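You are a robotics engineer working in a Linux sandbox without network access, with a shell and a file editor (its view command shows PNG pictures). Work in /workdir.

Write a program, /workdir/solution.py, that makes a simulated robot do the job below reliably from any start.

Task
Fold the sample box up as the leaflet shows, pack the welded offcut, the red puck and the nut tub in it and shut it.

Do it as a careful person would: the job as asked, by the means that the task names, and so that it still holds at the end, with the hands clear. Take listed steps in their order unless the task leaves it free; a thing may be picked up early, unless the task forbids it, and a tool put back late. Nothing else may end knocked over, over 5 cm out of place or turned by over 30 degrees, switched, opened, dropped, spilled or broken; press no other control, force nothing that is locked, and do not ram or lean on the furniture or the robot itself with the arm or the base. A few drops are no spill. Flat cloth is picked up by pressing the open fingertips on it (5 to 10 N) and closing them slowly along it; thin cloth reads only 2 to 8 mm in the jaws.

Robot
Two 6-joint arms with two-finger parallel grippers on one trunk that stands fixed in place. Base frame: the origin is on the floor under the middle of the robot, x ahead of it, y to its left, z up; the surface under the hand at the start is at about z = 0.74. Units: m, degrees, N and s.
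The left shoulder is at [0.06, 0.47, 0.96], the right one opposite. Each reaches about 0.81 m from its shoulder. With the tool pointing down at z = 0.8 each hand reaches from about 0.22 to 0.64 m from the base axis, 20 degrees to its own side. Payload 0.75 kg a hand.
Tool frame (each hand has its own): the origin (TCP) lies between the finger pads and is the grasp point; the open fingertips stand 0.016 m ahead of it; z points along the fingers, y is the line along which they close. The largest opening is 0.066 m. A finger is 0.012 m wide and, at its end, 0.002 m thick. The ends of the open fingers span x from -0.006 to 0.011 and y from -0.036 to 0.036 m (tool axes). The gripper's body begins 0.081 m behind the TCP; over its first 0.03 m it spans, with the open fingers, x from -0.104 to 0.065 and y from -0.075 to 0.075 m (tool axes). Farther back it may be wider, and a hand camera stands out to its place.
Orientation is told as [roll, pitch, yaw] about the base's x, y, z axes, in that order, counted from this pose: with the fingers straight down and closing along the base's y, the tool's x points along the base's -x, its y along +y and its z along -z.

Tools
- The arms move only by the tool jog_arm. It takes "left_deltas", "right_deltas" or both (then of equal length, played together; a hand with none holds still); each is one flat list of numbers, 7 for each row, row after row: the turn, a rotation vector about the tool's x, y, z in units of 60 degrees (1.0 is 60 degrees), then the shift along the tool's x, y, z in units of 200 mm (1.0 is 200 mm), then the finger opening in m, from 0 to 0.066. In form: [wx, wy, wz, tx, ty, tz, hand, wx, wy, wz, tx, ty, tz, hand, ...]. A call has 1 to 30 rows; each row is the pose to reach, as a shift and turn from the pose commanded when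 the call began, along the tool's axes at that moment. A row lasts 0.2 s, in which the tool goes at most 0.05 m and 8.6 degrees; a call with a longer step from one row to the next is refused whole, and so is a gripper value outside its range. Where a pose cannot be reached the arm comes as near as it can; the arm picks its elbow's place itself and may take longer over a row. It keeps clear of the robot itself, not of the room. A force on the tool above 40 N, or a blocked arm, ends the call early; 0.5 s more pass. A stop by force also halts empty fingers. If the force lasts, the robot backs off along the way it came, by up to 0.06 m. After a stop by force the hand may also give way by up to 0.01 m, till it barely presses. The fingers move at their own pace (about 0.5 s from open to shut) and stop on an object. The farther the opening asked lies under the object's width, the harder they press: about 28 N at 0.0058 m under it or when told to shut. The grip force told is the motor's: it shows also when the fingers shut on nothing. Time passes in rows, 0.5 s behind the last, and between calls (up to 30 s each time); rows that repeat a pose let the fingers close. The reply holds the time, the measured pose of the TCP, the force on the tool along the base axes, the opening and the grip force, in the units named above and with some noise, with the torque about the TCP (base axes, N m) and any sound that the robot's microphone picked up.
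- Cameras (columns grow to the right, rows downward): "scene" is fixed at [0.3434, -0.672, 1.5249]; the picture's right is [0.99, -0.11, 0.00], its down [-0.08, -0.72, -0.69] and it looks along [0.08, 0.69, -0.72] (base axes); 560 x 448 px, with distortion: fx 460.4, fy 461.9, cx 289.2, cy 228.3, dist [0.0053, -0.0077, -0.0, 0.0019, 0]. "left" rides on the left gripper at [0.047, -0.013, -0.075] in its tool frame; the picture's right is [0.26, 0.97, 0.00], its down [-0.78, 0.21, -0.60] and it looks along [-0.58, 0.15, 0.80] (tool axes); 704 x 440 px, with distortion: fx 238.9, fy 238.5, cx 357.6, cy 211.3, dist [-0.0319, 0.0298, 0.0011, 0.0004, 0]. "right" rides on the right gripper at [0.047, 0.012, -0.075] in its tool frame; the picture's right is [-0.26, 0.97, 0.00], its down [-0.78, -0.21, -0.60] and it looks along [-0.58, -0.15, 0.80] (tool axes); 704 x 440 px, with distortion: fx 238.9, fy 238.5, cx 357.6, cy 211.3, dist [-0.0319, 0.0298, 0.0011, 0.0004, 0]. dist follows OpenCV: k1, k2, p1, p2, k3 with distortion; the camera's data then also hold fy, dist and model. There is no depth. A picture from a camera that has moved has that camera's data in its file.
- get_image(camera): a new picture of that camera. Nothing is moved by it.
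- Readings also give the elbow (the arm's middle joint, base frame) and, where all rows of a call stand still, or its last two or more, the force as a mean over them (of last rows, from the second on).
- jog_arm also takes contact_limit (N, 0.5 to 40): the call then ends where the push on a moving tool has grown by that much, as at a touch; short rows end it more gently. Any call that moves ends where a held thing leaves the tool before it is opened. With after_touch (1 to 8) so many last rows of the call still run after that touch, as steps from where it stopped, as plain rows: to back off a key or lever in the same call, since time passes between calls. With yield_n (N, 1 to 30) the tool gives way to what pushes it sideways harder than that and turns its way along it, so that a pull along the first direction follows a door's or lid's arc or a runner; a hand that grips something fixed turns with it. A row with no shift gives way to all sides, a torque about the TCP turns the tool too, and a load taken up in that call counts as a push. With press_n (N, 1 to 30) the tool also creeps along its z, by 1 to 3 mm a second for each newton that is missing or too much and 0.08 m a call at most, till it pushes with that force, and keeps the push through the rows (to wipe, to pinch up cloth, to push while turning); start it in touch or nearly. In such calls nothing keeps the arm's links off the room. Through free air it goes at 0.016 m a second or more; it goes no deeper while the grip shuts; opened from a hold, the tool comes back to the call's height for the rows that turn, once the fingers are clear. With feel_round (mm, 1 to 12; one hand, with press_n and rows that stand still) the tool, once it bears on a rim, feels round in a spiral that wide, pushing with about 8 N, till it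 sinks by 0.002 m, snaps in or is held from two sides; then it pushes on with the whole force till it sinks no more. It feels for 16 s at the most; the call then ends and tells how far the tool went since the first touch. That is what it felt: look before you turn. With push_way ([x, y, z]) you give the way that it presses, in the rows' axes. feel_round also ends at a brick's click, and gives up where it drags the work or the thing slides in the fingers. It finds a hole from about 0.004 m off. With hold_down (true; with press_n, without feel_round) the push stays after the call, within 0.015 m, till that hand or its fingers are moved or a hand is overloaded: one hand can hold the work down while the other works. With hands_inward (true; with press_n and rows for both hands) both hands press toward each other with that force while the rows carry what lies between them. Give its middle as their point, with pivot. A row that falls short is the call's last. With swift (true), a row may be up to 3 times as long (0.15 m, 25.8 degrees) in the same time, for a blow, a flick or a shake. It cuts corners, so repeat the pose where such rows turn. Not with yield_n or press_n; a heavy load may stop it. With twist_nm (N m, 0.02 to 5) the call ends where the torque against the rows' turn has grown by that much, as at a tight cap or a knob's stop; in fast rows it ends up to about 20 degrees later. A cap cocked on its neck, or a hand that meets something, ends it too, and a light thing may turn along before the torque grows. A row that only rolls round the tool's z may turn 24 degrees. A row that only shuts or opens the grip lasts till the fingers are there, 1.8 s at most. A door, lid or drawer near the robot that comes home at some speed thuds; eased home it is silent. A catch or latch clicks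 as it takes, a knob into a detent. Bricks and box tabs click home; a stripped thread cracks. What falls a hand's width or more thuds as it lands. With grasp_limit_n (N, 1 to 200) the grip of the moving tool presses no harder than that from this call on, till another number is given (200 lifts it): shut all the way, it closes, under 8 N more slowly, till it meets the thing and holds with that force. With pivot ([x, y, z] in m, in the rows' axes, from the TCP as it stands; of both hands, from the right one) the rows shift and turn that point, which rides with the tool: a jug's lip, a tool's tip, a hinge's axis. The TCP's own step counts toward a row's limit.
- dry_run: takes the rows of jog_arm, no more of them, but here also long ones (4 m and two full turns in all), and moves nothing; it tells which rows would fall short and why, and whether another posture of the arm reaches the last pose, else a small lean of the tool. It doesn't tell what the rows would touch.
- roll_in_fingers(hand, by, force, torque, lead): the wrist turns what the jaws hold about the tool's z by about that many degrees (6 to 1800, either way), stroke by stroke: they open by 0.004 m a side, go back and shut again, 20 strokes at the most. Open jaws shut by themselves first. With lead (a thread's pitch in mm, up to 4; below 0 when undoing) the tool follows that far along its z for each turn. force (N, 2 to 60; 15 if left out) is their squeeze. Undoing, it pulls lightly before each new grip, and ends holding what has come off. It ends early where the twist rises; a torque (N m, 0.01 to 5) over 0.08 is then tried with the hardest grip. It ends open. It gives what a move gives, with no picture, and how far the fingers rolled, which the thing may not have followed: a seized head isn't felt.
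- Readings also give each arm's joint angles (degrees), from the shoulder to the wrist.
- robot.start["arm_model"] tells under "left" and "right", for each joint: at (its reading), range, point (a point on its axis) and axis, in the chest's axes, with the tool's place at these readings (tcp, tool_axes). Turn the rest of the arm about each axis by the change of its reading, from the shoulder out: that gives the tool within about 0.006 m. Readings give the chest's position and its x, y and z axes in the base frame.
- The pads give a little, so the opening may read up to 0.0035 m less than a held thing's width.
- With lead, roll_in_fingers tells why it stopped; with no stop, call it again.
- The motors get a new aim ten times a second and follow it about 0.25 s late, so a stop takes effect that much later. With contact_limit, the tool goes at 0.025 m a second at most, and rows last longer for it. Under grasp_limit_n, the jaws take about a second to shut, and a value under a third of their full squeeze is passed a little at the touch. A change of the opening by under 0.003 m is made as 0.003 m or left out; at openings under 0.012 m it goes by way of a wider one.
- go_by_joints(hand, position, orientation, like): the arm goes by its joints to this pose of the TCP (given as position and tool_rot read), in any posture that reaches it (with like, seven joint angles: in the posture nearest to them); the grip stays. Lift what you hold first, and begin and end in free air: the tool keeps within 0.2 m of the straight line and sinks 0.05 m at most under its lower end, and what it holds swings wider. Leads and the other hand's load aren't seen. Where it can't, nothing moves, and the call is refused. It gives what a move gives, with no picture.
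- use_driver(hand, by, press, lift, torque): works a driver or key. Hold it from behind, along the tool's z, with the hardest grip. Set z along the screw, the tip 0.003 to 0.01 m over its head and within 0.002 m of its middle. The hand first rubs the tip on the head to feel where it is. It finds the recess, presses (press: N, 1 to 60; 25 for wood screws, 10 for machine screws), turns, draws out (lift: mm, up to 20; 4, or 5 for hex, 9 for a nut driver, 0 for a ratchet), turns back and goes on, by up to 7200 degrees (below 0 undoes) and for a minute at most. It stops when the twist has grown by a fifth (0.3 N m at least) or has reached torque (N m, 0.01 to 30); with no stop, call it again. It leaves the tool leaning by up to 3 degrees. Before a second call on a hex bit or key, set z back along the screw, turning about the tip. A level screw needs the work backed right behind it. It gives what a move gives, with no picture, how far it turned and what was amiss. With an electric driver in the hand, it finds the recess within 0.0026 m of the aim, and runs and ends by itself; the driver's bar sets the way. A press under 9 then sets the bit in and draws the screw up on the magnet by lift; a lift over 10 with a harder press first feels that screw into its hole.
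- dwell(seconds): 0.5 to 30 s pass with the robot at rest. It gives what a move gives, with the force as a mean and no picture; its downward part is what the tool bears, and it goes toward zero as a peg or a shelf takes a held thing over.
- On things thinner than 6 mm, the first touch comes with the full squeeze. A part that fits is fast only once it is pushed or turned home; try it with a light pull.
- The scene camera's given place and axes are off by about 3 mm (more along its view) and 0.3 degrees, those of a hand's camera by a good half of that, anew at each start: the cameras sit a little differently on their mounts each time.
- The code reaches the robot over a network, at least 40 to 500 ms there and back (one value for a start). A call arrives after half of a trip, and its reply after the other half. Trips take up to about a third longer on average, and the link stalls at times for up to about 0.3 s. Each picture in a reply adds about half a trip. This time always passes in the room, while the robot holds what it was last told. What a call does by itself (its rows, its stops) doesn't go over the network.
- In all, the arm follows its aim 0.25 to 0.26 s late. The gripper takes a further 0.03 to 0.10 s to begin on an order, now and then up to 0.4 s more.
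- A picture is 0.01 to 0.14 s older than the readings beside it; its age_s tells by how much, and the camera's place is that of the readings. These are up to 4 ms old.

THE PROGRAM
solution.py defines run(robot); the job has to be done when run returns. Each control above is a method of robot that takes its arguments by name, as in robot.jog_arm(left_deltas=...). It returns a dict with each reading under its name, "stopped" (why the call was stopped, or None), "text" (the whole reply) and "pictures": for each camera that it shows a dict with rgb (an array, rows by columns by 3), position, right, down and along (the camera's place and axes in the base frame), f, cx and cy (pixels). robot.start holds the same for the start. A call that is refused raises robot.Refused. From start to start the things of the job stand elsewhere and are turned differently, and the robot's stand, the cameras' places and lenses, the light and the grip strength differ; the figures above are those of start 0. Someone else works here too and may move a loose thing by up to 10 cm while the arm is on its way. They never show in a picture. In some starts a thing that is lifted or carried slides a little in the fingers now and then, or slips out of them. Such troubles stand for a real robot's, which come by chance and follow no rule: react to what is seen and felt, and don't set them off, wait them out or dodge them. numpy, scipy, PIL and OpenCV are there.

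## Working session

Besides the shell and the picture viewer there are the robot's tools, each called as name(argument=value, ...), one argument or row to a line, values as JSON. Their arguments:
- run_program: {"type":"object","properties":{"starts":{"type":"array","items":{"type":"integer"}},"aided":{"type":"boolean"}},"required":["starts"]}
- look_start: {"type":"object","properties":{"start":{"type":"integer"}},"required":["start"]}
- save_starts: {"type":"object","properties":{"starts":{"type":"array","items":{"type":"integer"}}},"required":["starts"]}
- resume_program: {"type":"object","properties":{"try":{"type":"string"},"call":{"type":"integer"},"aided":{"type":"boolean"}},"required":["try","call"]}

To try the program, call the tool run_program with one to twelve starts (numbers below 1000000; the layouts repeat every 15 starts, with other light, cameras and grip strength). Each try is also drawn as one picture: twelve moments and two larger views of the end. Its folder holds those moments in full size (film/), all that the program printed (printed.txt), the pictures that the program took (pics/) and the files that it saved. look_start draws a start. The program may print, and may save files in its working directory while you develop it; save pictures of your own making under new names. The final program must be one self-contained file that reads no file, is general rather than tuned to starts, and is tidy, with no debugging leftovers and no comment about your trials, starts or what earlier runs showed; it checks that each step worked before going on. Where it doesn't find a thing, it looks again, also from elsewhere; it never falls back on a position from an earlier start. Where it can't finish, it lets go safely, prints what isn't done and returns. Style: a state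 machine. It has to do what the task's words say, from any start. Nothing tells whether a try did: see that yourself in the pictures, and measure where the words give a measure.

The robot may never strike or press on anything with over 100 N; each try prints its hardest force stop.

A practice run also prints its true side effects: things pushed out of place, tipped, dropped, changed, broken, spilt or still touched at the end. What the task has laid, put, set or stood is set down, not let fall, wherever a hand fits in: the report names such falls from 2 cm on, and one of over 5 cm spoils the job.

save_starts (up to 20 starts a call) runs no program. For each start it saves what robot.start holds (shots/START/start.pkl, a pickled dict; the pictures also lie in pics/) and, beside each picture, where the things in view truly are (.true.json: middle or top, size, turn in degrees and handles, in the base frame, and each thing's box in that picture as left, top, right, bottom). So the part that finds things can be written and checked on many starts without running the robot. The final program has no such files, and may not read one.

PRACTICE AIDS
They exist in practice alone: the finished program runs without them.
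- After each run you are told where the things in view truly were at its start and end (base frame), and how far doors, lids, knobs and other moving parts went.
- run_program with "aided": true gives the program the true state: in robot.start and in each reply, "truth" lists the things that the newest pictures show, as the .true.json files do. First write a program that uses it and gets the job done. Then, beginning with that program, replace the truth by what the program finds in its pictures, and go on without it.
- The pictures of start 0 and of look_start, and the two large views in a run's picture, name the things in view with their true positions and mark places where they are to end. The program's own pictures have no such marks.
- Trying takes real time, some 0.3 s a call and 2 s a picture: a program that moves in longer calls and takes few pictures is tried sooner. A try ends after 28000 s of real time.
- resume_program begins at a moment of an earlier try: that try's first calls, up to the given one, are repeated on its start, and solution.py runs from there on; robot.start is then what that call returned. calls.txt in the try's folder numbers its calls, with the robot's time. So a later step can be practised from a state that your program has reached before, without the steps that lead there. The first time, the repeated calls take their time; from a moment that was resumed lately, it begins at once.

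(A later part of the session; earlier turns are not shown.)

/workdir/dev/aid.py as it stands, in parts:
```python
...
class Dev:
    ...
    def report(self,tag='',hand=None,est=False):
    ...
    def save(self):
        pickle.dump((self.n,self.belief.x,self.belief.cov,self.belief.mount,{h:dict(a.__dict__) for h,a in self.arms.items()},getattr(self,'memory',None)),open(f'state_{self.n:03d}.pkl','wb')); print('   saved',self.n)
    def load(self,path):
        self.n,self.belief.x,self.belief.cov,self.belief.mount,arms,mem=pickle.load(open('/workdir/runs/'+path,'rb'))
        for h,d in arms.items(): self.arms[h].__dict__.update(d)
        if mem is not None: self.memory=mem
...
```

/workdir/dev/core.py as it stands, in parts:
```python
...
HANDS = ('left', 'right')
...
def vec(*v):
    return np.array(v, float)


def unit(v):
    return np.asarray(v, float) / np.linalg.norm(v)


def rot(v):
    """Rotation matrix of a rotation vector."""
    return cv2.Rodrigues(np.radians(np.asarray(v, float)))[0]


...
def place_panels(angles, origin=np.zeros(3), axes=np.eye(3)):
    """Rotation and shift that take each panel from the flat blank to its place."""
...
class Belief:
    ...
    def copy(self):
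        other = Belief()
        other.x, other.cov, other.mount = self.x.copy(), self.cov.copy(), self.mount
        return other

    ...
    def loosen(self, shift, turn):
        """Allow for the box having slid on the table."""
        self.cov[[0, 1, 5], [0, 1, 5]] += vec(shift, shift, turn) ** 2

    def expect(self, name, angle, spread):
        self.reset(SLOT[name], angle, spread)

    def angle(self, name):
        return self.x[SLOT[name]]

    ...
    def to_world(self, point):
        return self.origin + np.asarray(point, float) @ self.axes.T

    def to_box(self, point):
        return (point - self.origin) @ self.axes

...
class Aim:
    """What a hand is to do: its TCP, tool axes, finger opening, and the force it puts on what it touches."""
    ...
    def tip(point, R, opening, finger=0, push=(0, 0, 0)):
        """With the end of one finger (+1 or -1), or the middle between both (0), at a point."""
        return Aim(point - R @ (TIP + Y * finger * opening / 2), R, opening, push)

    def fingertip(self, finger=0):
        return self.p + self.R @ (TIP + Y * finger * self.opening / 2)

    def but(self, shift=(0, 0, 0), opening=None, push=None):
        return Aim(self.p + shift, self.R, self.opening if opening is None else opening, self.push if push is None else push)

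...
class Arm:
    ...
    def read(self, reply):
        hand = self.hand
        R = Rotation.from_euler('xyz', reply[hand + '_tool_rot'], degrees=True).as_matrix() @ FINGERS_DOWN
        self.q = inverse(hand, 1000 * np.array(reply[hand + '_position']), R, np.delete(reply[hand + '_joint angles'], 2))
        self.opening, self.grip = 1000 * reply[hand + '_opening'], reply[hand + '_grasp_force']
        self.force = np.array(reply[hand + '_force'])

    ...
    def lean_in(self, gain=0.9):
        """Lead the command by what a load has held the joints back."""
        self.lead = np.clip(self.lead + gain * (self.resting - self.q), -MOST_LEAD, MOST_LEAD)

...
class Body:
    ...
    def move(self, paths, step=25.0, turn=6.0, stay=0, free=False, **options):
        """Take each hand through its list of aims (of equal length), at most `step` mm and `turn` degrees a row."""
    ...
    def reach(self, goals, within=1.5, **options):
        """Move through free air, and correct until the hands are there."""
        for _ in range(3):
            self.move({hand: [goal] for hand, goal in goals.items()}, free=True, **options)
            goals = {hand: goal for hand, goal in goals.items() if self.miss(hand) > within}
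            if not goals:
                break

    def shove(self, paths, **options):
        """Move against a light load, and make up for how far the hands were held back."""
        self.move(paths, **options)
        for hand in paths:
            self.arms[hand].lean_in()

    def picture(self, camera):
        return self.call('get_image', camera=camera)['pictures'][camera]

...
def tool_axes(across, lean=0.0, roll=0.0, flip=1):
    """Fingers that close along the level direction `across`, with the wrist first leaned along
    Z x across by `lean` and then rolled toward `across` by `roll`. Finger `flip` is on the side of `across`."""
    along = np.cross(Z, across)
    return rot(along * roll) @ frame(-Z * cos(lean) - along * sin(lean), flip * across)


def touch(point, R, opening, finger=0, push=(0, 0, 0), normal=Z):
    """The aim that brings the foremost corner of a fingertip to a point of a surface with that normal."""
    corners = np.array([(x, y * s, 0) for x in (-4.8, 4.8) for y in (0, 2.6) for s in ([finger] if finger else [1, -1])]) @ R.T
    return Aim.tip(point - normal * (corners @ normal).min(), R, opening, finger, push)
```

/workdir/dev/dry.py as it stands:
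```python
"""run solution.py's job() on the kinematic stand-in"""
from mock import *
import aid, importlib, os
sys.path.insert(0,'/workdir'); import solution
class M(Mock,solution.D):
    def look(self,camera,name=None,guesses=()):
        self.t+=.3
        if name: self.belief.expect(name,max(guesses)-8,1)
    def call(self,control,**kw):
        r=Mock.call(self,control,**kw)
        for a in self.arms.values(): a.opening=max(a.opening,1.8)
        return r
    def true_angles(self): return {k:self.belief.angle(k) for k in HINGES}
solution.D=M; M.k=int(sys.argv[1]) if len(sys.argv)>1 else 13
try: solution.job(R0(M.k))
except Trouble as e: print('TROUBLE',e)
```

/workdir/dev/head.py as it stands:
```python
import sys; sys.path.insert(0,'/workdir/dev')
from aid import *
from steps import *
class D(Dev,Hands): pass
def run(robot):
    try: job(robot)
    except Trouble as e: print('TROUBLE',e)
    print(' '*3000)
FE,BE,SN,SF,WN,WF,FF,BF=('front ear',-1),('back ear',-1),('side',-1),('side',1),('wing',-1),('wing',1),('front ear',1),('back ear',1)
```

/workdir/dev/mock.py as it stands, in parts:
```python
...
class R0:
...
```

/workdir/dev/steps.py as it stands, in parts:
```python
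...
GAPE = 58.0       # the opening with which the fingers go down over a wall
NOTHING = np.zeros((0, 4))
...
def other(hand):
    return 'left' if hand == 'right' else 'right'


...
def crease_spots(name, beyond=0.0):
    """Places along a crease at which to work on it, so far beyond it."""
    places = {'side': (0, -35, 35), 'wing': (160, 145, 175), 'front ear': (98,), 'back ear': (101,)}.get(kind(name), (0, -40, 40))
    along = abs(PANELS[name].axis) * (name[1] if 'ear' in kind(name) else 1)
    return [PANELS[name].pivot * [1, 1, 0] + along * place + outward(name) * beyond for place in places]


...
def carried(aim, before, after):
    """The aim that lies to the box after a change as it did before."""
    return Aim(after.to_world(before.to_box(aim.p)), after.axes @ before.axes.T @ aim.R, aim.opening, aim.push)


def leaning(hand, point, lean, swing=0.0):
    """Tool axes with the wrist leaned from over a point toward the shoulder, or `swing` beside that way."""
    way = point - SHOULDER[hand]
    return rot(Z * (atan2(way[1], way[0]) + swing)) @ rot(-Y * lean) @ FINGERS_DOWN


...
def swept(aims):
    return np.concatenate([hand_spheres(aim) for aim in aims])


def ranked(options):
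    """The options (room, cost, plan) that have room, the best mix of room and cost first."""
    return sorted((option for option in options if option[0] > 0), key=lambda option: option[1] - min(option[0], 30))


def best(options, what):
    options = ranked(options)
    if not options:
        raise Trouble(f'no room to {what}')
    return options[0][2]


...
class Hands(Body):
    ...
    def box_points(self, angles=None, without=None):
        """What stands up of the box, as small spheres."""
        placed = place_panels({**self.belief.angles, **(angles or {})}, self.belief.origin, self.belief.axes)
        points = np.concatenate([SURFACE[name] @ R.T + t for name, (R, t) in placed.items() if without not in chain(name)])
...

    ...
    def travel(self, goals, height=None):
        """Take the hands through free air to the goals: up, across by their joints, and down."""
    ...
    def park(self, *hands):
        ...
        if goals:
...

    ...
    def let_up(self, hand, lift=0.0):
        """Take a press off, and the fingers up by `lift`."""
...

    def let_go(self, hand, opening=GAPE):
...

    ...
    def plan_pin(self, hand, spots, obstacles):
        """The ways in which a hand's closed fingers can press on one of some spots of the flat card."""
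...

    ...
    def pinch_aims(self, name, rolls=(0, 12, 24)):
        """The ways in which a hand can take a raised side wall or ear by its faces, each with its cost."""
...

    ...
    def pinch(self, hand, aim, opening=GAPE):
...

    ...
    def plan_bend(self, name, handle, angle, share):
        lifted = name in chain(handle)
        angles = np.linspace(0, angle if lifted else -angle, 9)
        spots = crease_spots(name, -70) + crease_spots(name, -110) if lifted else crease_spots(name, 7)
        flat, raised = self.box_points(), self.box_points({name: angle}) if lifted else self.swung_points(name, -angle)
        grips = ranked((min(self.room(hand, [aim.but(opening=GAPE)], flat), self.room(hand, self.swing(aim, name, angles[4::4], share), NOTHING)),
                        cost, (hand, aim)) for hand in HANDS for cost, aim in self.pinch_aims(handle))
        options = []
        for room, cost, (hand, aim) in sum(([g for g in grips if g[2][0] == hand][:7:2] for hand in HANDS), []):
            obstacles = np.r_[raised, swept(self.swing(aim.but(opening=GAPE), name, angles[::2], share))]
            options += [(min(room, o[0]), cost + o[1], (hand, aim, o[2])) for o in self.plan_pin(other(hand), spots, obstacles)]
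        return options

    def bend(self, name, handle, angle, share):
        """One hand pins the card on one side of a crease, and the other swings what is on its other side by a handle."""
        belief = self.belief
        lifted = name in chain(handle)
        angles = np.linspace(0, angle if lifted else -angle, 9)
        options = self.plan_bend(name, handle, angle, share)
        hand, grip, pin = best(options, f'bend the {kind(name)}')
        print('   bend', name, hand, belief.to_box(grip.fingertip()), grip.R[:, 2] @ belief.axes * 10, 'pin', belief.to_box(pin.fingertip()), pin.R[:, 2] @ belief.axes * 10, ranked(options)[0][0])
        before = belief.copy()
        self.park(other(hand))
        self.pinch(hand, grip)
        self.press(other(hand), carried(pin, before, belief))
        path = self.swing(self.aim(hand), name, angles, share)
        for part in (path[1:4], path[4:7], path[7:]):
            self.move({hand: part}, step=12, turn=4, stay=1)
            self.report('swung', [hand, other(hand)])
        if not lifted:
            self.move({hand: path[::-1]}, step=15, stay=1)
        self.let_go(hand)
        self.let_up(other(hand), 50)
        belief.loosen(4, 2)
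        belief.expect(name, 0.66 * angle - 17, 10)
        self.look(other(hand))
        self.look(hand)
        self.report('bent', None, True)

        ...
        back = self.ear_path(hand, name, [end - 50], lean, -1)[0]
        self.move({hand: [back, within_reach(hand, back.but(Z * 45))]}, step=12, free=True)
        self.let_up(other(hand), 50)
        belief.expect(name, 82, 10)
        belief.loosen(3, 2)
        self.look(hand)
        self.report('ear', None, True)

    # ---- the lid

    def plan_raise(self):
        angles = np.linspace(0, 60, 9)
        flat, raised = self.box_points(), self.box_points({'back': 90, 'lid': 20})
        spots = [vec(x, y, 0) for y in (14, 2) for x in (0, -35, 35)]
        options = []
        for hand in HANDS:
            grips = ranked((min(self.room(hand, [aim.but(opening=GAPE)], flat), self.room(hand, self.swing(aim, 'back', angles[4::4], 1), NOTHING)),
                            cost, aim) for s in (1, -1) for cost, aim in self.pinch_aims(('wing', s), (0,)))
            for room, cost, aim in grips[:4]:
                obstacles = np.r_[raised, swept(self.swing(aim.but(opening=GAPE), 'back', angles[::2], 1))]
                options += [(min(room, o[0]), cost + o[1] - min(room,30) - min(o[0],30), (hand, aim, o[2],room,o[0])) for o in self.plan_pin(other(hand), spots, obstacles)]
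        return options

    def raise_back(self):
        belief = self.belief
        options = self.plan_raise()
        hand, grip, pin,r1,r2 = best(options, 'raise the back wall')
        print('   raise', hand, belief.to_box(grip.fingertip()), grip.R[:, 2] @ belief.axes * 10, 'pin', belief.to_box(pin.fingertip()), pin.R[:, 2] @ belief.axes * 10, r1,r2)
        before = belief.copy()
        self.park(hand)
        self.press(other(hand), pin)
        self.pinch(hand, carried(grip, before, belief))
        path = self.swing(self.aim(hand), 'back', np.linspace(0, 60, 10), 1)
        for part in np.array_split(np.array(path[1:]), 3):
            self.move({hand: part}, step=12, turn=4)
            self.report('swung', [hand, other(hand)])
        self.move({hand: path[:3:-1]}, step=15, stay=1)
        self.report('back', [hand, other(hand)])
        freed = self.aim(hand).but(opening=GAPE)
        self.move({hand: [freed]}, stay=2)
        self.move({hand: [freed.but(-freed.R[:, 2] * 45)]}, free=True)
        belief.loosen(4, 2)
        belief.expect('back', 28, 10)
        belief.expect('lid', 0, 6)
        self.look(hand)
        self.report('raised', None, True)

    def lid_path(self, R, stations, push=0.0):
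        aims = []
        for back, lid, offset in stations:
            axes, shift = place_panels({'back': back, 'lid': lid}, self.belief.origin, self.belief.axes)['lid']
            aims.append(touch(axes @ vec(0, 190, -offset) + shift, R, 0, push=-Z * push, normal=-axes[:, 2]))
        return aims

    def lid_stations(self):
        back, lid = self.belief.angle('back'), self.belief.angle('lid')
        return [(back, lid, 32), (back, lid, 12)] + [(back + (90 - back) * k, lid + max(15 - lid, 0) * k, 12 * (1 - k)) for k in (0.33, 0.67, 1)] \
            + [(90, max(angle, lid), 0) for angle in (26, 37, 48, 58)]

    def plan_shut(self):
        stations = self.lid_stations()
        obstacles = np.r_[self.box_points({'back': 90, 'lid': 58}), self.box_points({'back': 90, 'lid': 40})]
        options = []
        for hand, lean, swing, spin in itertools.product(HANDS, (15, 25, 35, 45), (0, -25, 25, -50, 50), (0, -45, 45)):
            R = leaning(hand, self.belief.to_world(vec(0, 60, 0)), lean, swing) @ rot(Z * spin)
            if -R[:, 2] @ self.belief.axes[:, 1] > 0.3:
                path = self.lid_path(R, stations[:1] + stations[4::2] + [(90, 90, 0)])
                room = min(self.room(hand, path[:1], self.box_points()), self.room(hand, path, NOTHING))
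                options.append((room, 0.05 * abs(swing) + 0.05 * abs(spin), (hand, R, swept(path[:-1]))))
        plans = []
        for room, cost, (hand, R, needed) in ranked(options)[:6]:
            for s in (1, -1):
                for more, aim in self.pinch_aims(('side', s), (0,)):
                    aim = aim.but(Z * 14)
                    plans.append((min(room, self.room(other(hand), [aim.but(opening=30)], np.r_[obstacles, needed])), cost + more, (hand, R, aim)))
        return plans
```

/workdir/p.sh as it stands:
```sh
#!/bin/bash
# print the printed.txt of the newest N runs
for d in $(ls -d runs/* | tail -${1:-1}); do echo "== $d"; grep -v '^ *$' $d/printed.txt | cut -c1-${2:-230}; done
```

```bash
cd /workdir; python3 - <<'E'
s=open('dev/steps.py').read()
a=s.index('    # ---- the lid')
s=s[:a]+'''    # ---- the lid

    def plan_hold(self, hand, s, lid, obstacles):
        """The ways in which a hand can hold a side wall down while the lid comes over as far as `lid`."""
        now, then = self.box_points(None, ('side', s)), self.box_points({'back': 90, 'lid': lid}, ('side', s))
        for y, lean, flip in itertools.product((10, -5, -20), (-55, -45, -35, -25, 25, 35, 45, 55), (1, -1)):
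            aim = touch(self.belief.to_world(vec(84 * s, y, 21)), tool_axes(self.belief.axes @ X, lean, 0, flip), 0)
            yield min(self.room(hand, [aim.but(opening=36)], np.r_[now, obstacles]), self.room(hand, [aim], then)), 0.1 * abs(lean) - 0.3 * y, aim

    def hold(self, hand, aim):
        self.pinch(hand, aim, 36)
        self.move({hand: [self.aim(hand).but(push=-Z * 14)]}, stay=1)

    def lid_path(self, R, x, stations, push=0.0):
        aims = []
        for back, lid, offset in stations:
            axes, shift = place_panels({'back': back, 'lid': lid}, self.belief.origin, self.belief.axes)['lid']
            aims.append(touch(axes @ vec(x, 190, -offset) + shift, R, 0, push=-Z * push, normal=-axes[:, 2]))
        return aims

    def lid_stations(self, end):
        back, lid = self.belief.angle('back'), self.belief.angle('lid')
        return [(back, lid, 30), (back, lid, 12)] + [(back + (90 - back) * k, lid + max(15 - lid, 0) * k, 12 * (1 - k)) for k in (0.33, 0.67, 1)] \\
            + [(90, max(angle, lid), 0) for angle in range(26, end + 1, 12)]

    def plan_push(self, hand, x, stations):
        obstacles = self.box_points()
        for lean, swing, spin in itertools.product((25, 35, 45), (0, -25, 25, -50, 50), (0, -45, 45)):
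            R = leaning(hand, self.belief.to_world(vec(x, 60, 0)), lean, swing) @ rot(Z * spin)
            if -R[:, 2] @ self.belief.axes[:, 1] > 0.35:
                path = self.lid_path(R, x, stations[::2] + stations[-1:])
                yield min(self.room(hand, path[:1], obstacles), self.room(hand, path, NOTHING)), 0.05 * abs(swing) + 0.05 * abs(spin), R

    def push_lid(self, hand, R, x, stations):
        self.travel({hand: self.lid_path(R, x, stations)[0].but(Z * 25)})
        self.look(hand)
        path = self.lid_path(R, x, stations)
        self.reach({hand: path[0]}, within=3)
        for aim in path[1:]:
            self.move({hand: [aim]}, step=10)
            self.report('lid', HANDS)
        return path

    def plan_raise(self):
        angles = np.linspace(0, 60, 3)
        flat = self.box_points()
        options = []
        for hand, s in itertools.product(HANDS, (1, -1)):
            grips = ranked((min(self.room(hand, [aim.but(opening=GAPE)], flat), self.room(hand, self.swing(aim, 'back', angles[1:], 1), NOTHING)),
                            cost, aim) for cost, aim in self.pinch_aims(('wing', s), (0,)))
            for room, cost, aim in grips[:2]:
                obstacles = swept(self.swing(aim.but(opening=GAPE), 'back', angles, 1))
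                options += [(min(room, o[0]), cost + o[1] - min(room,30) - min(o[0],30), (hand, aim, s, o[2],room,o[0])) for o in self.plan_hold(other(hand), s, 15, obstacles)]
        return options

    def raise_back(self):
        belief = self.belief
        options = self.plan_raise()
        hand, grip, s, hold,r1,r2 = best(options, 'raise the back wall')
        print('   raise', hand, belief.to_box(grip.fingertip()), grip.R[:, 2] @ belief.axes * 10, 'hold', belief.to_box(hold.fingertip()), hold.R[:, 2] @ belief.axes * 10, r1,r2)
        before = belief.copy()
        self.park(hand)
        self.hold(other(hand), hold)
        self.pinch(hand, carried(grip, before, belief))
        path = self.swing(self.aim(hand), 'back', np.linspace(0, 60, 10), 1)
        for part in np.array_split(np.array(path[1:]), 3):
            self.move({hand: part}, step=12, turn=4)
            self.report('swung', [hand, other(hand)])
        self.move({hand: path[:3:-1]}, step=15, stay=1)
        self.report('back', [hand, other(hand)])
        freed = self.aim(hand).but(opening=GAPE)
        self.move({hand: [freed]}, stay=2)
        self.move({hand: [freed.but(-freed.R[:, 2] * 45)]}, free=True)
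        belief.loosen(4, 2)
        belief.expect('back', 28, 10)
        belief.expect('lid', 0, 6)
        self.look(hand)
        self.report('raised', None, True)
        self.save()
        stations = self.lid_stations(15)
        R = best(self.plan_push(hand, 30 * s, stations), 'push the lid')
        print(R[:, 2] @ belief.axes * 10)
        path = self.push_lid(hand, R, 30 * s, stations)
        self.move({hand: path[:0:-1] + [path[1].but(Z * 40)]}, step=15, free=True)
        self.let_go(other(hand), 36)
        belief.expect('back', 45, 8)
        belief.expect('lid', 5, 8)
        belief.loosen(3, 2)
        self.look(hand)
        self.look(other(hand))
        self.report('up', None, True)

    def plan_shut(self):
        stations = self.lid_stations(50)
        options = []
        for hand, s in itertools.product(HANDS, (1, -1)):
            for room, cost, R in ranked(self.plan_push(hand, 20 * s, stations + [(90, 90, 0)]))[:3]:
                needed = swept(self.lid_path(R, 20 * s, stations[-3:]))
                options += [(min(room, o[0]), cost + o[1] - min(room,30) - min(o[0],30), (hand, R, s, o[2],room,o[0])) for o in self.plan_hold(other(hand), s, 50, needed)]
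        return options
'''
open('dev/steps.py','w').write(s)
E
cat dev/head.py > solution.py; cat >> solution.py <<'E'
def job(robot):
    b=D(robot); b.load('051_start13/state_573.pkl'); B=b.belief
    b.raise_back(); b.save()
    hand,R,s,hold,r1,r2=best(b.plan_shut(),'shut'); print(hand,R[:,2]@B.axes*10,s,B.to_box(hold.fingertip()),hold.R[:,2]@B.axes*10,r1,r2)
    b.hold(other(hand),hold)
    b.push_lid(hand,R,20*s,b.lid_stations(50))
    b.picture('right'); b.picture('scene'); b.save()
    pickle.dump((hand,R,s),open('shut.pkl','wb'))
E
cd dev; time python3 dry.py; rm -f shut.pkl
```

```text
TROUBLE no room to raise the back wall
real	0m0.645s
user	0m0.809s
sys	0m0.032s
```

```bash
cd /workdir/dev; cat > m6.py <<'E'
from mock import *
from steps import *
import aid
class M(Mock,aid.Dev,Hands): pass
M.k=13
b=M(R0(13)); b.load('051_start13/state_573.pkl'); B=b.belief
angles=np.linspace(0,60,3); flat=b.box_points()
for s in (1,-1):
  grips = ranked((min(b.room('left', [aim.but(opening=GAPE)], flat), b.room('left', b.swing(aim, 'back', angles[1:], 1), NOTHING)), cost, aim) for cost, aim in b.pinch_aims(('wing', s), (0,)))
  for room,cost,aim in grips[:4]:
    ob=swept(b.swing(aim.but(opening=GAPE), 'back', angles, 1))
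    print(s,room,B.to_box(aim.fingertip()),aim.R[:,2]@B.axes*10,aim.R[:,0]@B.axes*10,[max(o[0] for o in b.plan_hold('right',t,15,ob)) for t in (1,-1)])
E
python3 m6.py
```

```text
-1 31.291323700861255 [-79.5 145.    9.1] [-0.  -6.4 -7.7] [-0.   7.7 -6.4] [np.float64(27.921470951666933), np.float64(-4.220066675118119)]
-1 21.082772752013355 [-79.5 160.    8.4] [-0.  -5.  -8.7] [ 0.   8.7 -5. ] [np.float64(27.921470951666933), np.float64(-4.220066675118119)]
-1 15.841742106834445 [-79.5 145.    8.4] [-0.  -5.  -8.7] [ 0.   8.7 -5. ] [np.float64(27.921470951666933), np.float64(-4.220066675118119)]
-1 15.431306999191428 [-79.5 160.    9.1] [-0.  -6.4 -7.7] [-0.   7.7 -6.4] [np.float64(27.921470951666933), np.float64(2.459310838997851)]
```

```bash
cd /workdir; python3 - <<'E'
s=open('dev/steps.py').read()
a=s.index('    def plan_raise(self):'); b=s.index('    def plan_shut(self):')
s=s[:a]+s[b:]
s=s.replace("spots = crease_spots(name, -70) + crease_spots(name, -110) if lifted","spots = crease_spots(name, -45) + crease_spots(name, -57) if lifted")
s=s.replace("""            options += [(min(room, o[0]), cost + o[1], (hand, aim, o[2])) for o in self.plan_pin(other(hand), spots, obstacles)]""",
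"""            options += [(min(room, o[0]), cost + o[1] - min(room,30) - min(o[0],30), (hand, aim, o[2])) for o in self.plan_pin(other(hand), spots, obstacles)]""")
s=s.replace("""        if not lifted:
            self.move({hand: path[::-1]}, step=15, stay=1)
""","""        self.move({hand: path[:2:-1] if lifted else path[::-1]}, step=15, stay=1)
""")
s=s.replace("belief.expect(name, 0.66 * angle - 17, 10)","belief.expect(name, 0.45 * angle if lifted else 12, 10)")
a=s.index('    def plan_shut(self):')
s=s[:a]+'''    def plan_shut(self, end):
        stations = self.lid_stations(end)
        options = []
        for hand, s in itertools.product(HANDS, (1, -1)):
            for room, cost, R in ranked(self.plan_push(hand, 20 * s, stations + [(90, 90, 0)]))[:3]:
                needed = swept(self.lid_path(R, 20 * s, stations[-3:]))
                options += [(min(room, o[0]), cost + o[1] - min(room,30) - min(o[0],30), (hand, R, s, o[2],room,o[0])) for o in self.plan_hold(other(hand), s, end, needed)]
        return options

    def start_shut(self, end):
        B=self.belief
        hand,R,s,hold,r1,r2=best(self.plan_shut(end),'shut'); print(hand,R[:,2]@B.axes*10,s,B.to_box(hold.fingertip()),hold.R[:,2]@B.axes*10,r1,r2)
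        self.park(hand)
        self.hold(other(hand),hold)
        return hand,R,s,self.push_lid(hand,R,20*s,self.lid_stations(end))
'''
open('dev/steps.py','w').write(s)
E
cat dev/head.py > solution.py; cat >> solution.py <<'E'
def job(robot):
    b=D(robot); b.load('051_start13/state_573.pkl'); B=b.belief
    b.bend('back',WN,60,1); b.save()
    hand,R,s,path=b.start_shut(15)
    b.move({hand: path[:0:-1] + [path[1].but(Z * 40)]}, step=15, free=True)
    b.let_go(other(hand), 36)
    B.expect('back', 45, 8); B.expect('lid', 5, 8); B.loosen(3, 2); b.look(hand); b.look(other(hand)); b.report('up', None, True); b.save()
    hand,R,s,path=b.start_shut(50)
    b.picture('right'); b.picture('scene'); b.memory=(hand,R,s); b.save()
E
cd dev; time python3 dry.py; rm -f shut.pkl
```

```text
   bend back left [-79.5 145.    9.1] [-0.  -6.4 -7.7] pin [40.  2.  5.] [ 0.5  3.7 -9.3] 22.804827558724952
  t 34 n 587
left [ 2.1 -5.3 -8.2] -1 [-84.   10.   24.4] [-0.   7.1 -7.1] 26.124461637375283 27.310773731973896
  t 70 n 601
left [ 2.1 -5.3 -8.2] -1 [-84.  -20.   24.4] [-0.   7.1 -7.1] 33.08086477917105 13.918910394053675
  t 103 n 616
real	0m1.793s
user	0m1.882s
sys	0m0.070s
```

resume_program(
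  try="051_start13",
  call=573,
  aided=true,
)

```text
start 13: the program ran to its end; ended at 1133 s after 60 calls; force stops 0; side effects: labbox left side is still touched; picture: runs/052_start13/film.png
truly, at the start (base frame, m): sample box middle [0.418, -0.005, 0.741], turned -11.0 degrees; welded offcut middle [0.452, -0.307, 0.751], turned 140.0 degrees; sample box inside top [0.418, -0.003, 0.743], turned -11.0 degrees; red puck middle [0.405, -0.23, 0.75], turned -86.0 degrees; nut tub middle [0.454, 0.294, 0.753], turned -41.0 degrees; sample box left back ear middle [0.333, 0.091, 0.741], turned to 0.0 degrees (shut 90.0, open 0.0); sample box left lid wing middle [0.357, 0.163, 0.741], turned to 0.0 degrees (shut 90.0, open 0.0); sample box left side middle [0.317, 0.015, 0.741], turned to 0.0 degrees (shut 90.0, open 0.0); sample box back wall middle [0.433, 0.071, 0.741], turned to -0.0 degrees (shut 90.0, open 0.0); sample box inner wall middle [0.394, -0.124, 0.741], turned to 0.0 degrees (shut 90.0, open 0.0); sample box lid middle [0.447, 0.142, 0.741], turned to -0.0 degrees (shut 90.0, open 0.0); sample box wall top middle [0.398, -0.103, 0.741], turned to -0.0 degrees (shut 90.0, open 0.0); sample box front wall middle [0.402, -0.081, 0.741], turned to -0.0 degrees (shut 90.0, open 0.0); sample box lid flap middle [0.461, 0.209, 0.741], turned to 0.0 degrees (shut 90.0, open 0.0); sample box left front ear middle [0.302, -0.062, 0.741], turned to 0.0 degrees (shut 90.0, open 0.0); sample box right front ear middle [0.503, -0.102, 0.741], turned to -0.0 degrees (shut 90.0, open 0.0)
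truly, at the end (base frame, m): sample box middle [0.412, -0.029, 0.741], turned -9.0 degrees; welded offcut middle [0.452, -0.307, 0.751], turned 140.0 degrees; sample box inside top [0.413, -0.027, 0.743], turned -9.0 degrees; red puck middle [0.405, -0.23, 0.75], turned -86.0 degrees; nut tub middle [0.454, 0.294, 0.753], turned -41.0 degrees; sample box left side middle [0.329, -0.016, 0.76], turned to 89.7 degrees (shut 90.0, open 0.0); sample box left back ear middle [0.358, 0.035, 0.76], turned to 93.1 degrees (shut 90.0, open 0.0); sample box wall top middle [0.404, -0.084, 0.779], turned to 81.3 degrees (shut 90.0, open 0.0); sample box inner wall middle [0.405, -0.08, 0.761], turned to 97.5 degrees (shut 90.0, open 0.0); sample box front wall middle [0.404, -0.087, 0.76], turned to 89.2 degrees (shut 90.0, open 0.0); sample box back wall middle [0.424, 0.048, 0.746], turned to 14.5 degrees (shut 90.0, open 0.0); sample box right back ear middle [0.483, 0.016, 0.761], turned to 93.0 degrees (shut 90.0, open 0.0); sample box right side middle [0.496, -0.041, 0.76], turned to 88.1 degrees (shut 90.0, open 0.0); sample box left lid wing middle [0.356, 0.129, 0.776], turned to 89.8 degrees (shut 90.0, open 0.0); sample box lid middle [0.434, 0.117, 0.763], turned to -1.6 degrees (shut 90.0, open 0.0); sample box right lid wing middle [0.512, 0.105, 0.776], turned to 95.2 degrees (shut 90.0, open 0.0)
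truly, parts that move: sample box left back ear turns from 90 (shut) to 0 (open) degrees: 0 at the start, 0 to 93.3 on the way, 93.1 at the end; sample box left lid wing turns from 90 (shut) to 0 (open) degrees: 0 at the start, 0 to 172 on the way, 89.8 at the end; sample box left side turns from 90 (shut) to 0 (open) degrees: 0 at the start, 0 to 89.7 on the way, 89.7 at the end; sample box back wall turns from 90 (shut) to 0 (open) degrees: -0 at the start, -0.1 to 53.9 on the way, 14.5 at the end; sample box inner wall turns from 90 (shut) to 0 (open) degrees: 0 at the start, 0 to 97.9 on the way, 97.5 at the end; sample box lid turns from 90 (shut) to 0 (open) degrees: -0 at the start, -3.9 to 6.2 on the way, -1.6 at the end; sample box wall top turns from 90 (shut) to 0 (open) degrees: -0 at the start, -0 to 81.3 on the way, 81.3 at the end; sample box front wall turns from 90 (shut) to 0 (open) degrees: -0 at the start, -0 to 89.2 on the way, 89.2 at the end
```

```bash
cd /workdir; ./p.sh 1 200
```

```text
== runs/052_start13
   bend back left [-79.5 145.    9.1] [-0.  -6.4 -7.7] pin [40.  2.  5.] [ 0.5  3.7 -9.3] 22.804827558724952
[579] pinched: top=81 inner=98 flap=96 BE+=93 W+=95 S-=90 FE-=90 BE-=93 W-=90 box[411 -24 742  -8] |l e[-1 -1 -1] o1.8 F[ 2 -4  0]
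[584] pressed: front=89 S+=88 |r e[-2 -2  0] o0.0 F[ 1  2 12]
[585] swung: back=19 lid=4 |l e[-3  0 -3] o1.9 F[  3  -4 -13] |r e[-3 -2  0] o0.0 F[ 1  3 15]
[586] swung: back=39 |l e[-4  1 -4] o1.9 F[-11  10  -2] |r e[-3 -2  0] o0.0 F[ 2  3 14]
[587] swung: back=54 lid=6 |l e[-3  2 -3] o1.9 F[-13  16   1] |r e[-3 -3  0] o0.0 F[ 3  4 14]
[593] bent: back=22 lid=0
   saved 593
left [-0.6 -7.  -7.1] -1 [-84.   10.   24.4] [-0.   7.1 -7.1] 22.79027942832022 28.82230149519799
[598] pinched: |r e[1 2 1] o1.8 F[3 6 2]
[605] lid: back=9 lid=-2 flap=139 |l e[-1 -6  2] o0.0 F[ 0  3 -8] |r e[0 1 1] o1.9 F[-1 -1 13]
[606] lid: back=15 flap=96 |l e[ -7 -12   2] o0.0 F[ 0  0 -9] |r e[0 1 1] o1.9 F[-1 -1 12]
[607] lid: |l e[ -9 -11   3] o0.0 F[ 1  0 -7] |r e[0 1 1] o1.9 F[-1 -1 12]
[608] lid: |l e[-11 -12   1] o0.0 F[-10   8   3] |r e[0 1 1] o1.9 F[-2 -1 13]
[613] up: back=14(71) lid=-2(5) flap=90(94)
   saved 613
left [ 2.1 -5.3 -8.2] -1 [-84.  -20.   24.4] [-0.   7.1 -7.1] 32.55085263370543 13.934038741978604
[620] pinched: box[413 -28 741  -8] |r e[1 0 0] o1.8 F[ 3  6 -1]
[625] lid: |l e[ 2 -1  1] o0.0 F[-9  6  1] |r e[1 0 0] o1.8 F[ 0  2 11]
[626] lid: |l e[ 1 -1  1] o0.0 F[-9  8  0] |r e[1 0 0] o1.8 F[ 1  3 12]
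[627] lid: |l e[ 1 -1  1] o0.0 F[-10   7   0] |r e[1 0 0] o1.8 F[ 1  2 12]
[628] lid: |l e[ 1 -2  1] o0.0 F[-11   9   0] |r e[1 0 0] o1.8 F[ 0  2 12]
[629] lid: |l e[ 2 -2  1] o0.0 F[-11  10   1] |r e[1 0 0] o1.8 F[ 1  1 12]
[630] lid: |l e[ 1 -1  1] o0.0 F[-9  9  3] |r e[1 0 0] o1.8 F[ 1  2 11]
[631] lid: |l e[ 1 -1  1] o0.0 F[-9  9  3] |r e[1 0 0] o1.8 F[ 0  1 12]
   saved 633
```

```bash
cd /workdir
python3 - <<'E'
s=open('dev/steps.py').read()
a=s.index('    def lid_path('); b=s.index('    def plan_push(')
s=s[:a]+'''    def lid_path(self, R, x, stations, push=0.0):
        """Closed fingers push the lid's end with their side while it leans out, and then its face with their tip."""
        behind = self.belief.axes[:, 1]
        side = unit(behind - R[:, 2] * (behind @ R[:, 2]))
        aims = []
        for back, lid, gap in stations:
            axes, shift = place_panels({'back': back, 'lid': lid}, self.belief.origin, self.belief.axes)['lid']
            if axes[:, 2] @ R[:, 2] < 0.4:
                aims.append(Aim.tip(axes @ vec(x, 204, 0) + shift + R[:, 2] * 16 + side * 10 + behind * gap, R, 0))
            else:
                aims.append(touch(axes @ vec(x, 190, -gap) + shift, R, 0, push=-Z * push, normal=-axes[:, 2]))
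        return aims

    def lid_stations(self, end):
        back, lid = self.belief.angle('back'), self.belief.angle('lid')
        return [(back, lid, 24)] + [(back + (90 - back) * k, lid + max(15 - lid, 0) * k, 0) for k in (0, 0.2, 0.4, 0.6, 0.8, 1)] \\
            + [(90, max(angle, lid), 0) for angle in range(26, end + 1, 12)]

'''+s[b:]
s=s.replace("self.travel({hand: self.lid_path(R, x, stations)[0].but(Z * 25)})","self.travel({hand: self.lid_path(R, x, stations)[0].but(Z * 35)})")
open('dev/steps.py','w').write(s)
E
cat dev/head.py > solution.py; cat >> solution.py <<'E'
def job(robot):
    b=D(robot); b.load('052_start13/state_593.pkl'); B=b.belief
    hand,R,s,path=b.start_shut(15)
    b.move({hand: path[:2:-1] + [path[2].but(B.axes@Y*20),path[2].but(B.axes@Y*20+Z * 40)]}, step=15, free=True)
    b.let_go(other(hand), 36)
    B.expect('lid', 3, 5); B.loosen(3, 2); b.look(hand,'back',(15,30,45,60)); b.look(other(hand)); b.report('up', None, True); b.save()
    hand,R,s,path=b.start_shut(50)
    b.picture('right'); b.picture('scene'); b.memory=(hand,R,s); b.save()
E
cd dev; time python3 dry.py; rm -f shut.pkl
```

```text
left [ 2.  -5.4 -8.2] -1 [-84.   10.   24.4] [-0.   7.1 -7.1] 33.32004138825137 28.82230149519799
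  t 37 n 609
left [ 2.  -5.4 -8.2] -1 [-84.  -20.   24.4] [-0.   7.1 -7.1] 33.32004138825137 13.914923428568002
  t 71 n 626
real	0m1.492s
user	0m1.353s
sys	0m0.125s
```

resume_program(
  try="052_start13",
  call=593,
  aided=true,
)

```text
start 13: the program ran to its end; ended at 1134 s after 42 calls; force stops 0; side effects: labbox lid is still touched; labbox left side is still touched; picture: runs/053_start13/film.png
truly, at the start (base frame, m): sample box middle [0.418, -0.005, 0.741], turned -11.0 degrees; welded offcut middle [0.452, -0.307, 0.751], turned 140.0 degrees; sample box inside top [0.418, -0.003, 0.743], turned -11.0 degrees; red puck middle [0.405, -0.23, 0.75], turned -86.0 degrees; nut tub middle [0.454, 0.294, 0.753], turned -41.0 degrees; sample box left back ear middle [0.333, 0.091, 0.741], turned to 0.0 degrees (shut 90.0, open 0.0); sample box left lid wing middle [0.357, 0.163, 0.741], turned to 0.0 degrees (shut 90.0, open 0.0); sample box left side middle [0.317, 0.015, 0.741], turned to 0.0 degrees (shut 90.0, open 0.0); sample box back wall middle [0.433, 0.071, 0.741], turned to -0.0 degrees (shut 90.0, open 0.0); sample box inner wall middle [0.394, -0.124, 0.741], turned to 0.0 degrees (shut 90.0, open 0.0); sample box lid middle [0.447, 0.142, 0.741], turned to -0.0 degrees (shut 90.0, open 0.0); sample box wall top middle [0.398, -0.103, 0.741], turned to -0.0 degrees (shut 90.0, open 0.0); sample box front wall middle [0.402, -0.081, 0.741], turned to -0.0 degrees (shut 90.0, open 0.0); sample box lid flap middle [0.461, 0.209, 0.741], turned to 0.0 degrees (shut 90.0, open 0.0); sample box left front ear middle [0.302, -0.062, 0.741], turned to 0.0 degrees (shut 90.0, open 0.0); sample box right front ear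 middle [0.503, -0.102, 0.741], turned to -0.0 degrees (shut 90.0, open 0.0)
truly, at the end (base frame, m): sample box middle [0.412, -0.026, 0.742], turned -7.0 degrees; welded offcut middle [0.452, -0.307, 0.751], turned 140.0 degrees; sample box inside top [0.412, -0.025, 0.743], turned -7.0 degrees; nut tub middle [0.454, 0.294, 0.753], turned -41.0 degrees; sample box left side middle [0.328, -0.016, 0.76], turned to 89.8 degrees (shut 90.0, open 0.0); sample box lid flap middle [0.408, -0.055, 0.841], turned to 96.4 degrees (shut 90.0, open 0.0); sample box left lid wing middle [0.334, -0.009, 0.807], turned to 89.8 degrees (shut 90.0, open 0.0); sample box lid middle [0.414, -0.008, 0.815], turned to 46.1 degrees (shut 90.0, open 0.0); sample box left back ear middle [0.356, 0.035, 0.76], turned to 93.1 degrees (shut 90.0, open 0.0); sample box wall top middle [0.405, -0.082, 0.779], turned to 81.1 degrees (shut 90.0, open 0.0); sample box inner wall middle [0.405, -0.078, 0.761], turned to 97.7 degrees (shut 90.0, open 0.0); sample box front wall middle [0.405, -0.085, 0.76], turned to 89.2 degrees (shut 90.0, open 0.0); sample box right lid wing middle [0.491, -0.028, 0.807], turned to 95.2 degrees (shut 90.0, open 0.0); sample box back wall middle [0.419, 0.032, 0.76], turned to 90.9 degrees (shut 90.0, open 0.0); sample box right back ear middle [0.482, 0.02, 0.761], turned to 93.0 degrees (shut 90.0, open 0.0); sample box right side middle [0.496, -0.037, 0.76], turned to 88.1 degrees (shut 90.0, open 0.0)
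truly, parts that move: sample box left back ear turns from 90 (shut) to 0 (open) degrees: 0 at the start, 0 to 93.1 on the way, 93.1 at the end; sample box left lid wing turns from 90 (shut) to 0 (open) degrees: 0 at the start, 0 to 93.3 on the way, 89.8 at the end; sample box left side turns from 90 (shut) to 0 (open) degrees: 0 at the start, 0 to 89.8 on the way, 89.8 at the end; sample box back wall turns from 90 (shut) to 0 (open) degrees: -0 at the start, -0 to 90.9 on the way, 90.9 at the end; sample box inner wall turns from 90 (shut) to 0 (open) degrees: 0 at the start, 0 to 97.9 on the way, 97.7 at the end; sample box lid turns from 90 (shut) to 0 (open) degrees: -0 at the start, -0.1 to 46.1 on the way, 46.1 at the end; sample box wall top turns from 90 (shut) to 0 (open) degrees: -0 at the start, -0 to 81.1 on the way, 81.1 at the end; sample box front wall turns from 90 (shut) to 0 (open) degrees: -0 at the start, -0 to 89.2 on the way, 89.2 at the end
```

```bash
cd /workdir; ./p.sh 1 200
```

```text
== runs/053_start13
left [ 2.  -5.4 -8.2] -1 [-84.   10.   24.4] [-0.   7.1 -7.1] 33.32004138825137 28.82230149519799
[598] pinched: front=89 top=81 inner=98 back=22 S+=88 BE+=93 S-=90 FE-=90 BE-=93 W-=90 box[411 -24 742  -7] |r e[0 1 0] o1.8 F[ 4 10  0]
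[603] lid: flap=96 W+=95 |l e[4 2 2] o0.0 F[-10   6   5] |r e[0 1 0] o1.8 F[-1  1 10]
[604] lid: back=34 lid=4 |l e[5 2 2] o0.0 F[ 0  0 -8] |r e[0 1 0] o1.8 F[-1  1 10]
[605] lid: back=47 lid=7 |l e[5 4 1] o0.0 F[ 1  0 -9] |r e[0 1 0] o1.8 F[-2  1 11]
[606] lid: back=61 lid=10 |l e[5 4 2] o0.0 F[-11   8   2] |r e[0 1 0] o1.8 F[-2  2  9]
[607] lid: back=76 |l e[5 4 2] o0.0 F[-10   9   0] |r e[0 1 0] o1.8 F[ 0  1 10]
[608] lid: back=91 |l e[5 4 2] o0.0 F[-10  10   0] |r e[0 1 0] o1.8 F[-1  1 10]
[613] up: back=40 lid=1
   saved 613
left [ 1.9 -5.4 -8.2] -1 [-84.  -20.   24.4] [-0.   7.1 -7.1] 32.883181766639964 13.927429578595557
[620] pinched: |r e[0 0 0] o1.9 F[5 6 0]
[625] lid: |l e[4 3 1] o0.0 F[-9  6  5] |r e[1 0 0] o1.8 F[ 0  0 13]
[626] lid: back=51 |l e[4 2 2] o0.0 F[ 0  1 -8] |r e[1 0 0] o1.8 F[ 0  0 13]
[627] lid: back=62 |l e[3 2 2] o0.0 F[-2  2 -5] |r e[0 0 0] o1.8 F[-1  0 13]
[628] lid: back=73 lid=4 |l e[3 3 0] o0.0 F[-9  8  2] |r e[0 0 0] o1.8 F[ 0  1 13]
[629] lid: back=83 |l e[3 3 1] o0.0 F[-10   8   1] |r e[0 0 0] o1.8 F[ 0  0 13]
[630] lid: back=91 lid=11 |l e[4 3 0] o0.0 F[-10   9   1] |r e[1 0 0] o1.8 F[ 0  0 13]
[631] lid: lid=22 |l e[5 3 0] o0.0 F[-9 10  2] |r e[1 0 0] o1.8 F[ 0  2 14]
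[632] lid: lid=34 |l e[6 4 1] o0.0 F[-9 10  2] |r e[1 0 0] o1.8 F[-1  0 13]
[633] lid: lid=46 |l e[5 3 2] o0.0 F[-9 11  4] |r e[1 0 0] o1.8 F[-1  1 13]
   saved 635
```

```bash
cd /workdir
cat dev/head.py > solution.py; cat >> solution.py <<'E'
def job(robot):
    b=D(robot); b.load('053_start13/state_635.pkl'); B=b.belief
    hand,R,s=b.memory; o=other(hand)
    b.arms[hand].lean_in()
    freed=b.aim(o).but(opening=30,push=np.zeros(3))
    b.move({o:[freed]},stay=2); b.report('freed',HANDS)
    b.move({o:[freed.but(-freed.R[:,2]*60)]},free=True); b.report('away',HANDS)
    B.expect('back',90,2); B.expect('lid',47,5); B.loosen(3,2); b.look(o); b.report('look',None,True); b.save()
    for st in [(88,56,0),(85,65,0),(82,72,0),(82,77,0),(82,82,0),(86,87,0),(90,90,0)]:
        b.shove({hand:b.lid_path(R,20*s,[st])},step=6); b.report(f'{st}',hand); print('      ',[b.true_angles().get(k) for k in ('back','lid','flap',WN,WF)])
        if st[1] in (72,82): b.picture(o); b.save()
    for f in (8,16):
        b.move({hand:b.lid_path(R,20*s,[(90,90,0)],f)},stay=2); b.report(f'press {f}',hand); print('      ',[b.true_angles().get(k) for k in ('back','lid','flap',WN,WF)])
    b.save()
    b.let_up(hand,15); b.report('up',hand); b.let_up(hand,60); b.report('up',hand)
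    b.picture(o); b.picture('scene'); b.report('end',hand)
E
cd dev; time python3 dry.py
```

```text
  t 4 n 637
       [np.float64(90.0), np.float64(47.0), np.float64(94.45273149294799), np.float64(93.30442315387775), np.float64(95.3545411552135)]
       [np.float64(90.0), np.float64(47.0), np.float64(94.45273149294799), np.float64(93.30442315387775), np.float64(95.3545411552135)]
       [np.float64(90.0), np.float64(47.0), np.float64(94.45273149294799), np.float64(93.30442315387775), np.float64(95.3545411552135)]
  t 7 n 640
       [np.float64(90.0), np.float64(47.0), np.float64(94.45273149294799), np.float64(93.30442315387775), np.float64(95.3545411552135)]
       [np.float64(90.0), np.float64(47.0), np.float64(94.45273149294799), np.float64(93.30442315387775), np.float64(95.3545411552135)]
  t 9 n 642
       [np.float64(90.0), np.float64(47.0), np.float64(94.45273149294799), np.float64(93.30442315387775), np.float64(95.3545411552135)]
       [np.float64(90.0), np.float64(47.0), np.float64(94.45273149294799), np.float64(93.30442315387775), np.float64(95.3545411552135)]
       [np.float64(90.0), np.float64(47.0), np.float64(94.45273149294799), np.float64(93.30442315387775), np.float64(95.3545411552135)]
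       [np.float64(90.0), np.float64(47.0), np.float64(94.45273149294799), np.float64(93.30442315387775), np.float64(95.3545411552135)]
  t 14 n 646
real	0m0.560s
user	0m0.715s
sys	0m0.044s
```

resume_program(
  try="053_start13",
  call=635,
  aided=true,
)

```text
start 13: the program ran to its end; ended at 1145 s after 12 calls; force stops 1, the hardest at 40 N; side effects: labbox lid is still touched; picture: runs/054_start13/film.png
truly, at the start (base frame, m): sample box middle [0.418, -0.005, 0.741], turned -11.0 degrees; welded offcut middle [0.452, -0.307, 0.751], turned 140.0 degrees; sample box inside top [0.418, -0.003, 0.743], turned -11.0 degrees; red puck middle [0.405, -0.23, 0.75], turned -86.0 degrees; nut tub middle [0.454, 0.294, 0.753], turned -41.0 degrees; sample box left back ear middle [0.333, 0.091, 0.741], turned to 0.0 degrees (shut 90.0, open 0.0); sample box left lid wing middle [0.357, 0.163, 0.741], turned to 0.0 degrees (shut 90.0, open 0.0); sample box left side middle [0.317, 0.015, 0.741], turned to 0.0 degrees (shut 90.0, open 0.0); sample box back wall middle [0.433, 0.071, 0.741], turned to -0.0 degrees (shut 90.0, open 0.0); sample box inner wall middle [0.394, -0.124, 0.741], turned to 0.0 degrees (shut 90.0, open 0.0); sample box lid middle [0.447, 0.142, 0.741], turned to -0.0 degrees (shut 90.0, open 0.0); sample box wall top middle [0.398, -0.103, 0.741], turned to -0.0 degrees (shut 90.0, open 0.0); sample box front wall middle [0.402, -0.081, 0.741], turned to -0.0 degrees (shut 90.0, open 0.0); sample box lid flap middle [0.461, 0.209, 0.741], turned to 0.0 degrees (shut 90.0, open 0.0); sample box left front ear middle [0.302, -0.062, 0.741], turned to 0.0 degrees (shut 90.0, open 0.0); sample box right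 front ear middle [0.503, -0.102, 0.741], turned to -0.0 degrees (shut 90.0, open 0.0)
truly, at the end (base frame, m): sample box middle [0.421, -0.047, 0.741], turned -12.0 degrees; welded offcut middle [0.452, -0.307, 0.751], turned 140.0 degrees; sample box inside top [0.422, -0.046, 0.743], turned -12.0 degrees; red puck middle [0.405, -0.23, 0.75], turned -86.0 degrees; nut tub middle [0.454, 0.294, 0.753], turned -41.0 degrees; sample box lid middle [0.423, -0.041, 0.793], turned to 73.2 degrees (shut 90.0, open 0.0); sample box lid flap middle [0.411, -0.095, 0.794], turned to 94.6 degrees (shut 90.0, open 0.0); sample box wall top middle [0.409, -0.102, 0.779], turned to 82.9 degrees (shut 90.0, open 0.0); sample box left front ear middle [0.35, -0.089, 0.76], turned to 89.4 degrees (shut 90.0, open 0.0); sample box inner wall middle [0.41, -0.098, 0.761], turned to 95.9 degrees (shut 90.0, open 0.0); sample box left lid wing middle [0.344, -0.03, 0.781], turned to 89.8 degrees (shut 90.0, open 0.0); sample box front wall middle [0.409, -0.105, 0.76], turned to 89.2 degrees (shut 90.0, open 0.0); sample box left side middle [0.339, -0.03, 0.76], turned to 89.8 degrees (shut 90.0, open 0.0); sample box back wall middle [0.434, 0.01, 0.76], turned to 91.1 degrees (shut 90.0, open 0.0); sample box left back ear middle [0.37, 0.017, 0.76], turned to 99.5 degrees (shut 90.0, open 0.0); sample box right lid wing middle [0.498, -0.063, 0.781], turned to 95.2 degrees (shut 90.0, open 0.0)
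truly, parts that move: sample box left back ear turns from 90 (shut) to 0 (open) degrees: 0 at the start, 0 to 99.7 on the way, 99.5 at the end; sample box left lid wing turns from 90 (shut) to 0 (open) degrees: 0 at the start, 0 to 89.8 on the way, 89.8 at the end; sample box left side turns from 90 (shut) to 0 (open) degrees: 0 at the start, 0 to 89.8 on the way, 89.8 at the end; sample box back wall turns from 90 (shut) to 0 (open) degrees: -0 at the start, -0 to 91.1 on the way, 91.1 at the end; sample box inner wall turns from 90 (shut) to 0 (open) degrees: 0 at the start, 0 to 97.9 on the way, 95.9 at the end; sample box lid turns from 90 (shut) to 0 (open) degrees: -0 at the start, -0 to 73.6 on the way, 73.2 at the end; sample box wall top turns from 90 (shut) to 0 (open) degrees: -0 at the start, -0 to 82.9 on the way, 82.9 at the end; sample box front wall turns from 90 (shut) to 0 (open) degrees: -0 at the start, -0 to 89.2 on the way, 89.2 at the end
```

```bash
cd /workdir; ./p.sh 1 200
```

```text
== runs/054_start13
[636] freed: front=89 top=81 inner=98 back=91 lid=45 flap=96 W+=95 S-=90 FE-=89 BE-=93 W-=90 box[412 -27 744  -7] |l e[5 2 2] o0.0 F[-8  9  5] |r e[-1  2  1] o30.2 F[-1 -1 -4]
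[637] away: box[411 -33 742  -7] |l e[5 2 2] o0.0 F[-6  8  3] |r e[-2  1 -2] o30.4 F[ 5  9 -9]
[638] look:
   saved 638
[639] (88, 56, 0): lid=49 box[406 -39 742  -7] |l e[-1 -1  1] o0.0 F[-9 13  4]
       [90.8, 49.4, 96.3, 89.8, 95.2]
[640] (85, 65, 0): lid=56 |l e[ 0 -3  1] o0.0 F[-10   9   5]
       [90.8, 55.5, 96.3, 89.8, 95.2]
[641] (82, 72, 0): lid=58 |l e[ 0 -4  3] o0.0 F[0 0 6]
       [90.8, 58.5, 96.3, 89.8, 95.2]
   saved 642
[643] (82, 77, 0): lid=63 |l e[ 0 -1  3] o0.0 F[-8  8  8]
       [90.7, 63.4, 95.1, 89.8, 95.2]
[644] (82, 82, 0): lid=69 |l e[3 0 3] o0.0 F[-7  6 10]
       [90.8, 68.8, 94.2, 89.8, 95.2]
   saved 645
[646] (86, 87, 0): lid=74 box[414 -43 741  -9] |l e[ 8  2 10] o0.0 F[-10  12  16]
       [90.9, 73.6, 94.1, 89.8, 95.2]
   !! 647 stopped in row 2 (left hand): the force on the tool passed its limit at 40 N (the readings are from after the stop); the commanded pose is now the mea
TROUBLE stopped in row 2 (left hand): the force on the tool passed its limit at 40 N (the readings are from after the stop); the commanded pose is now the measured one
```

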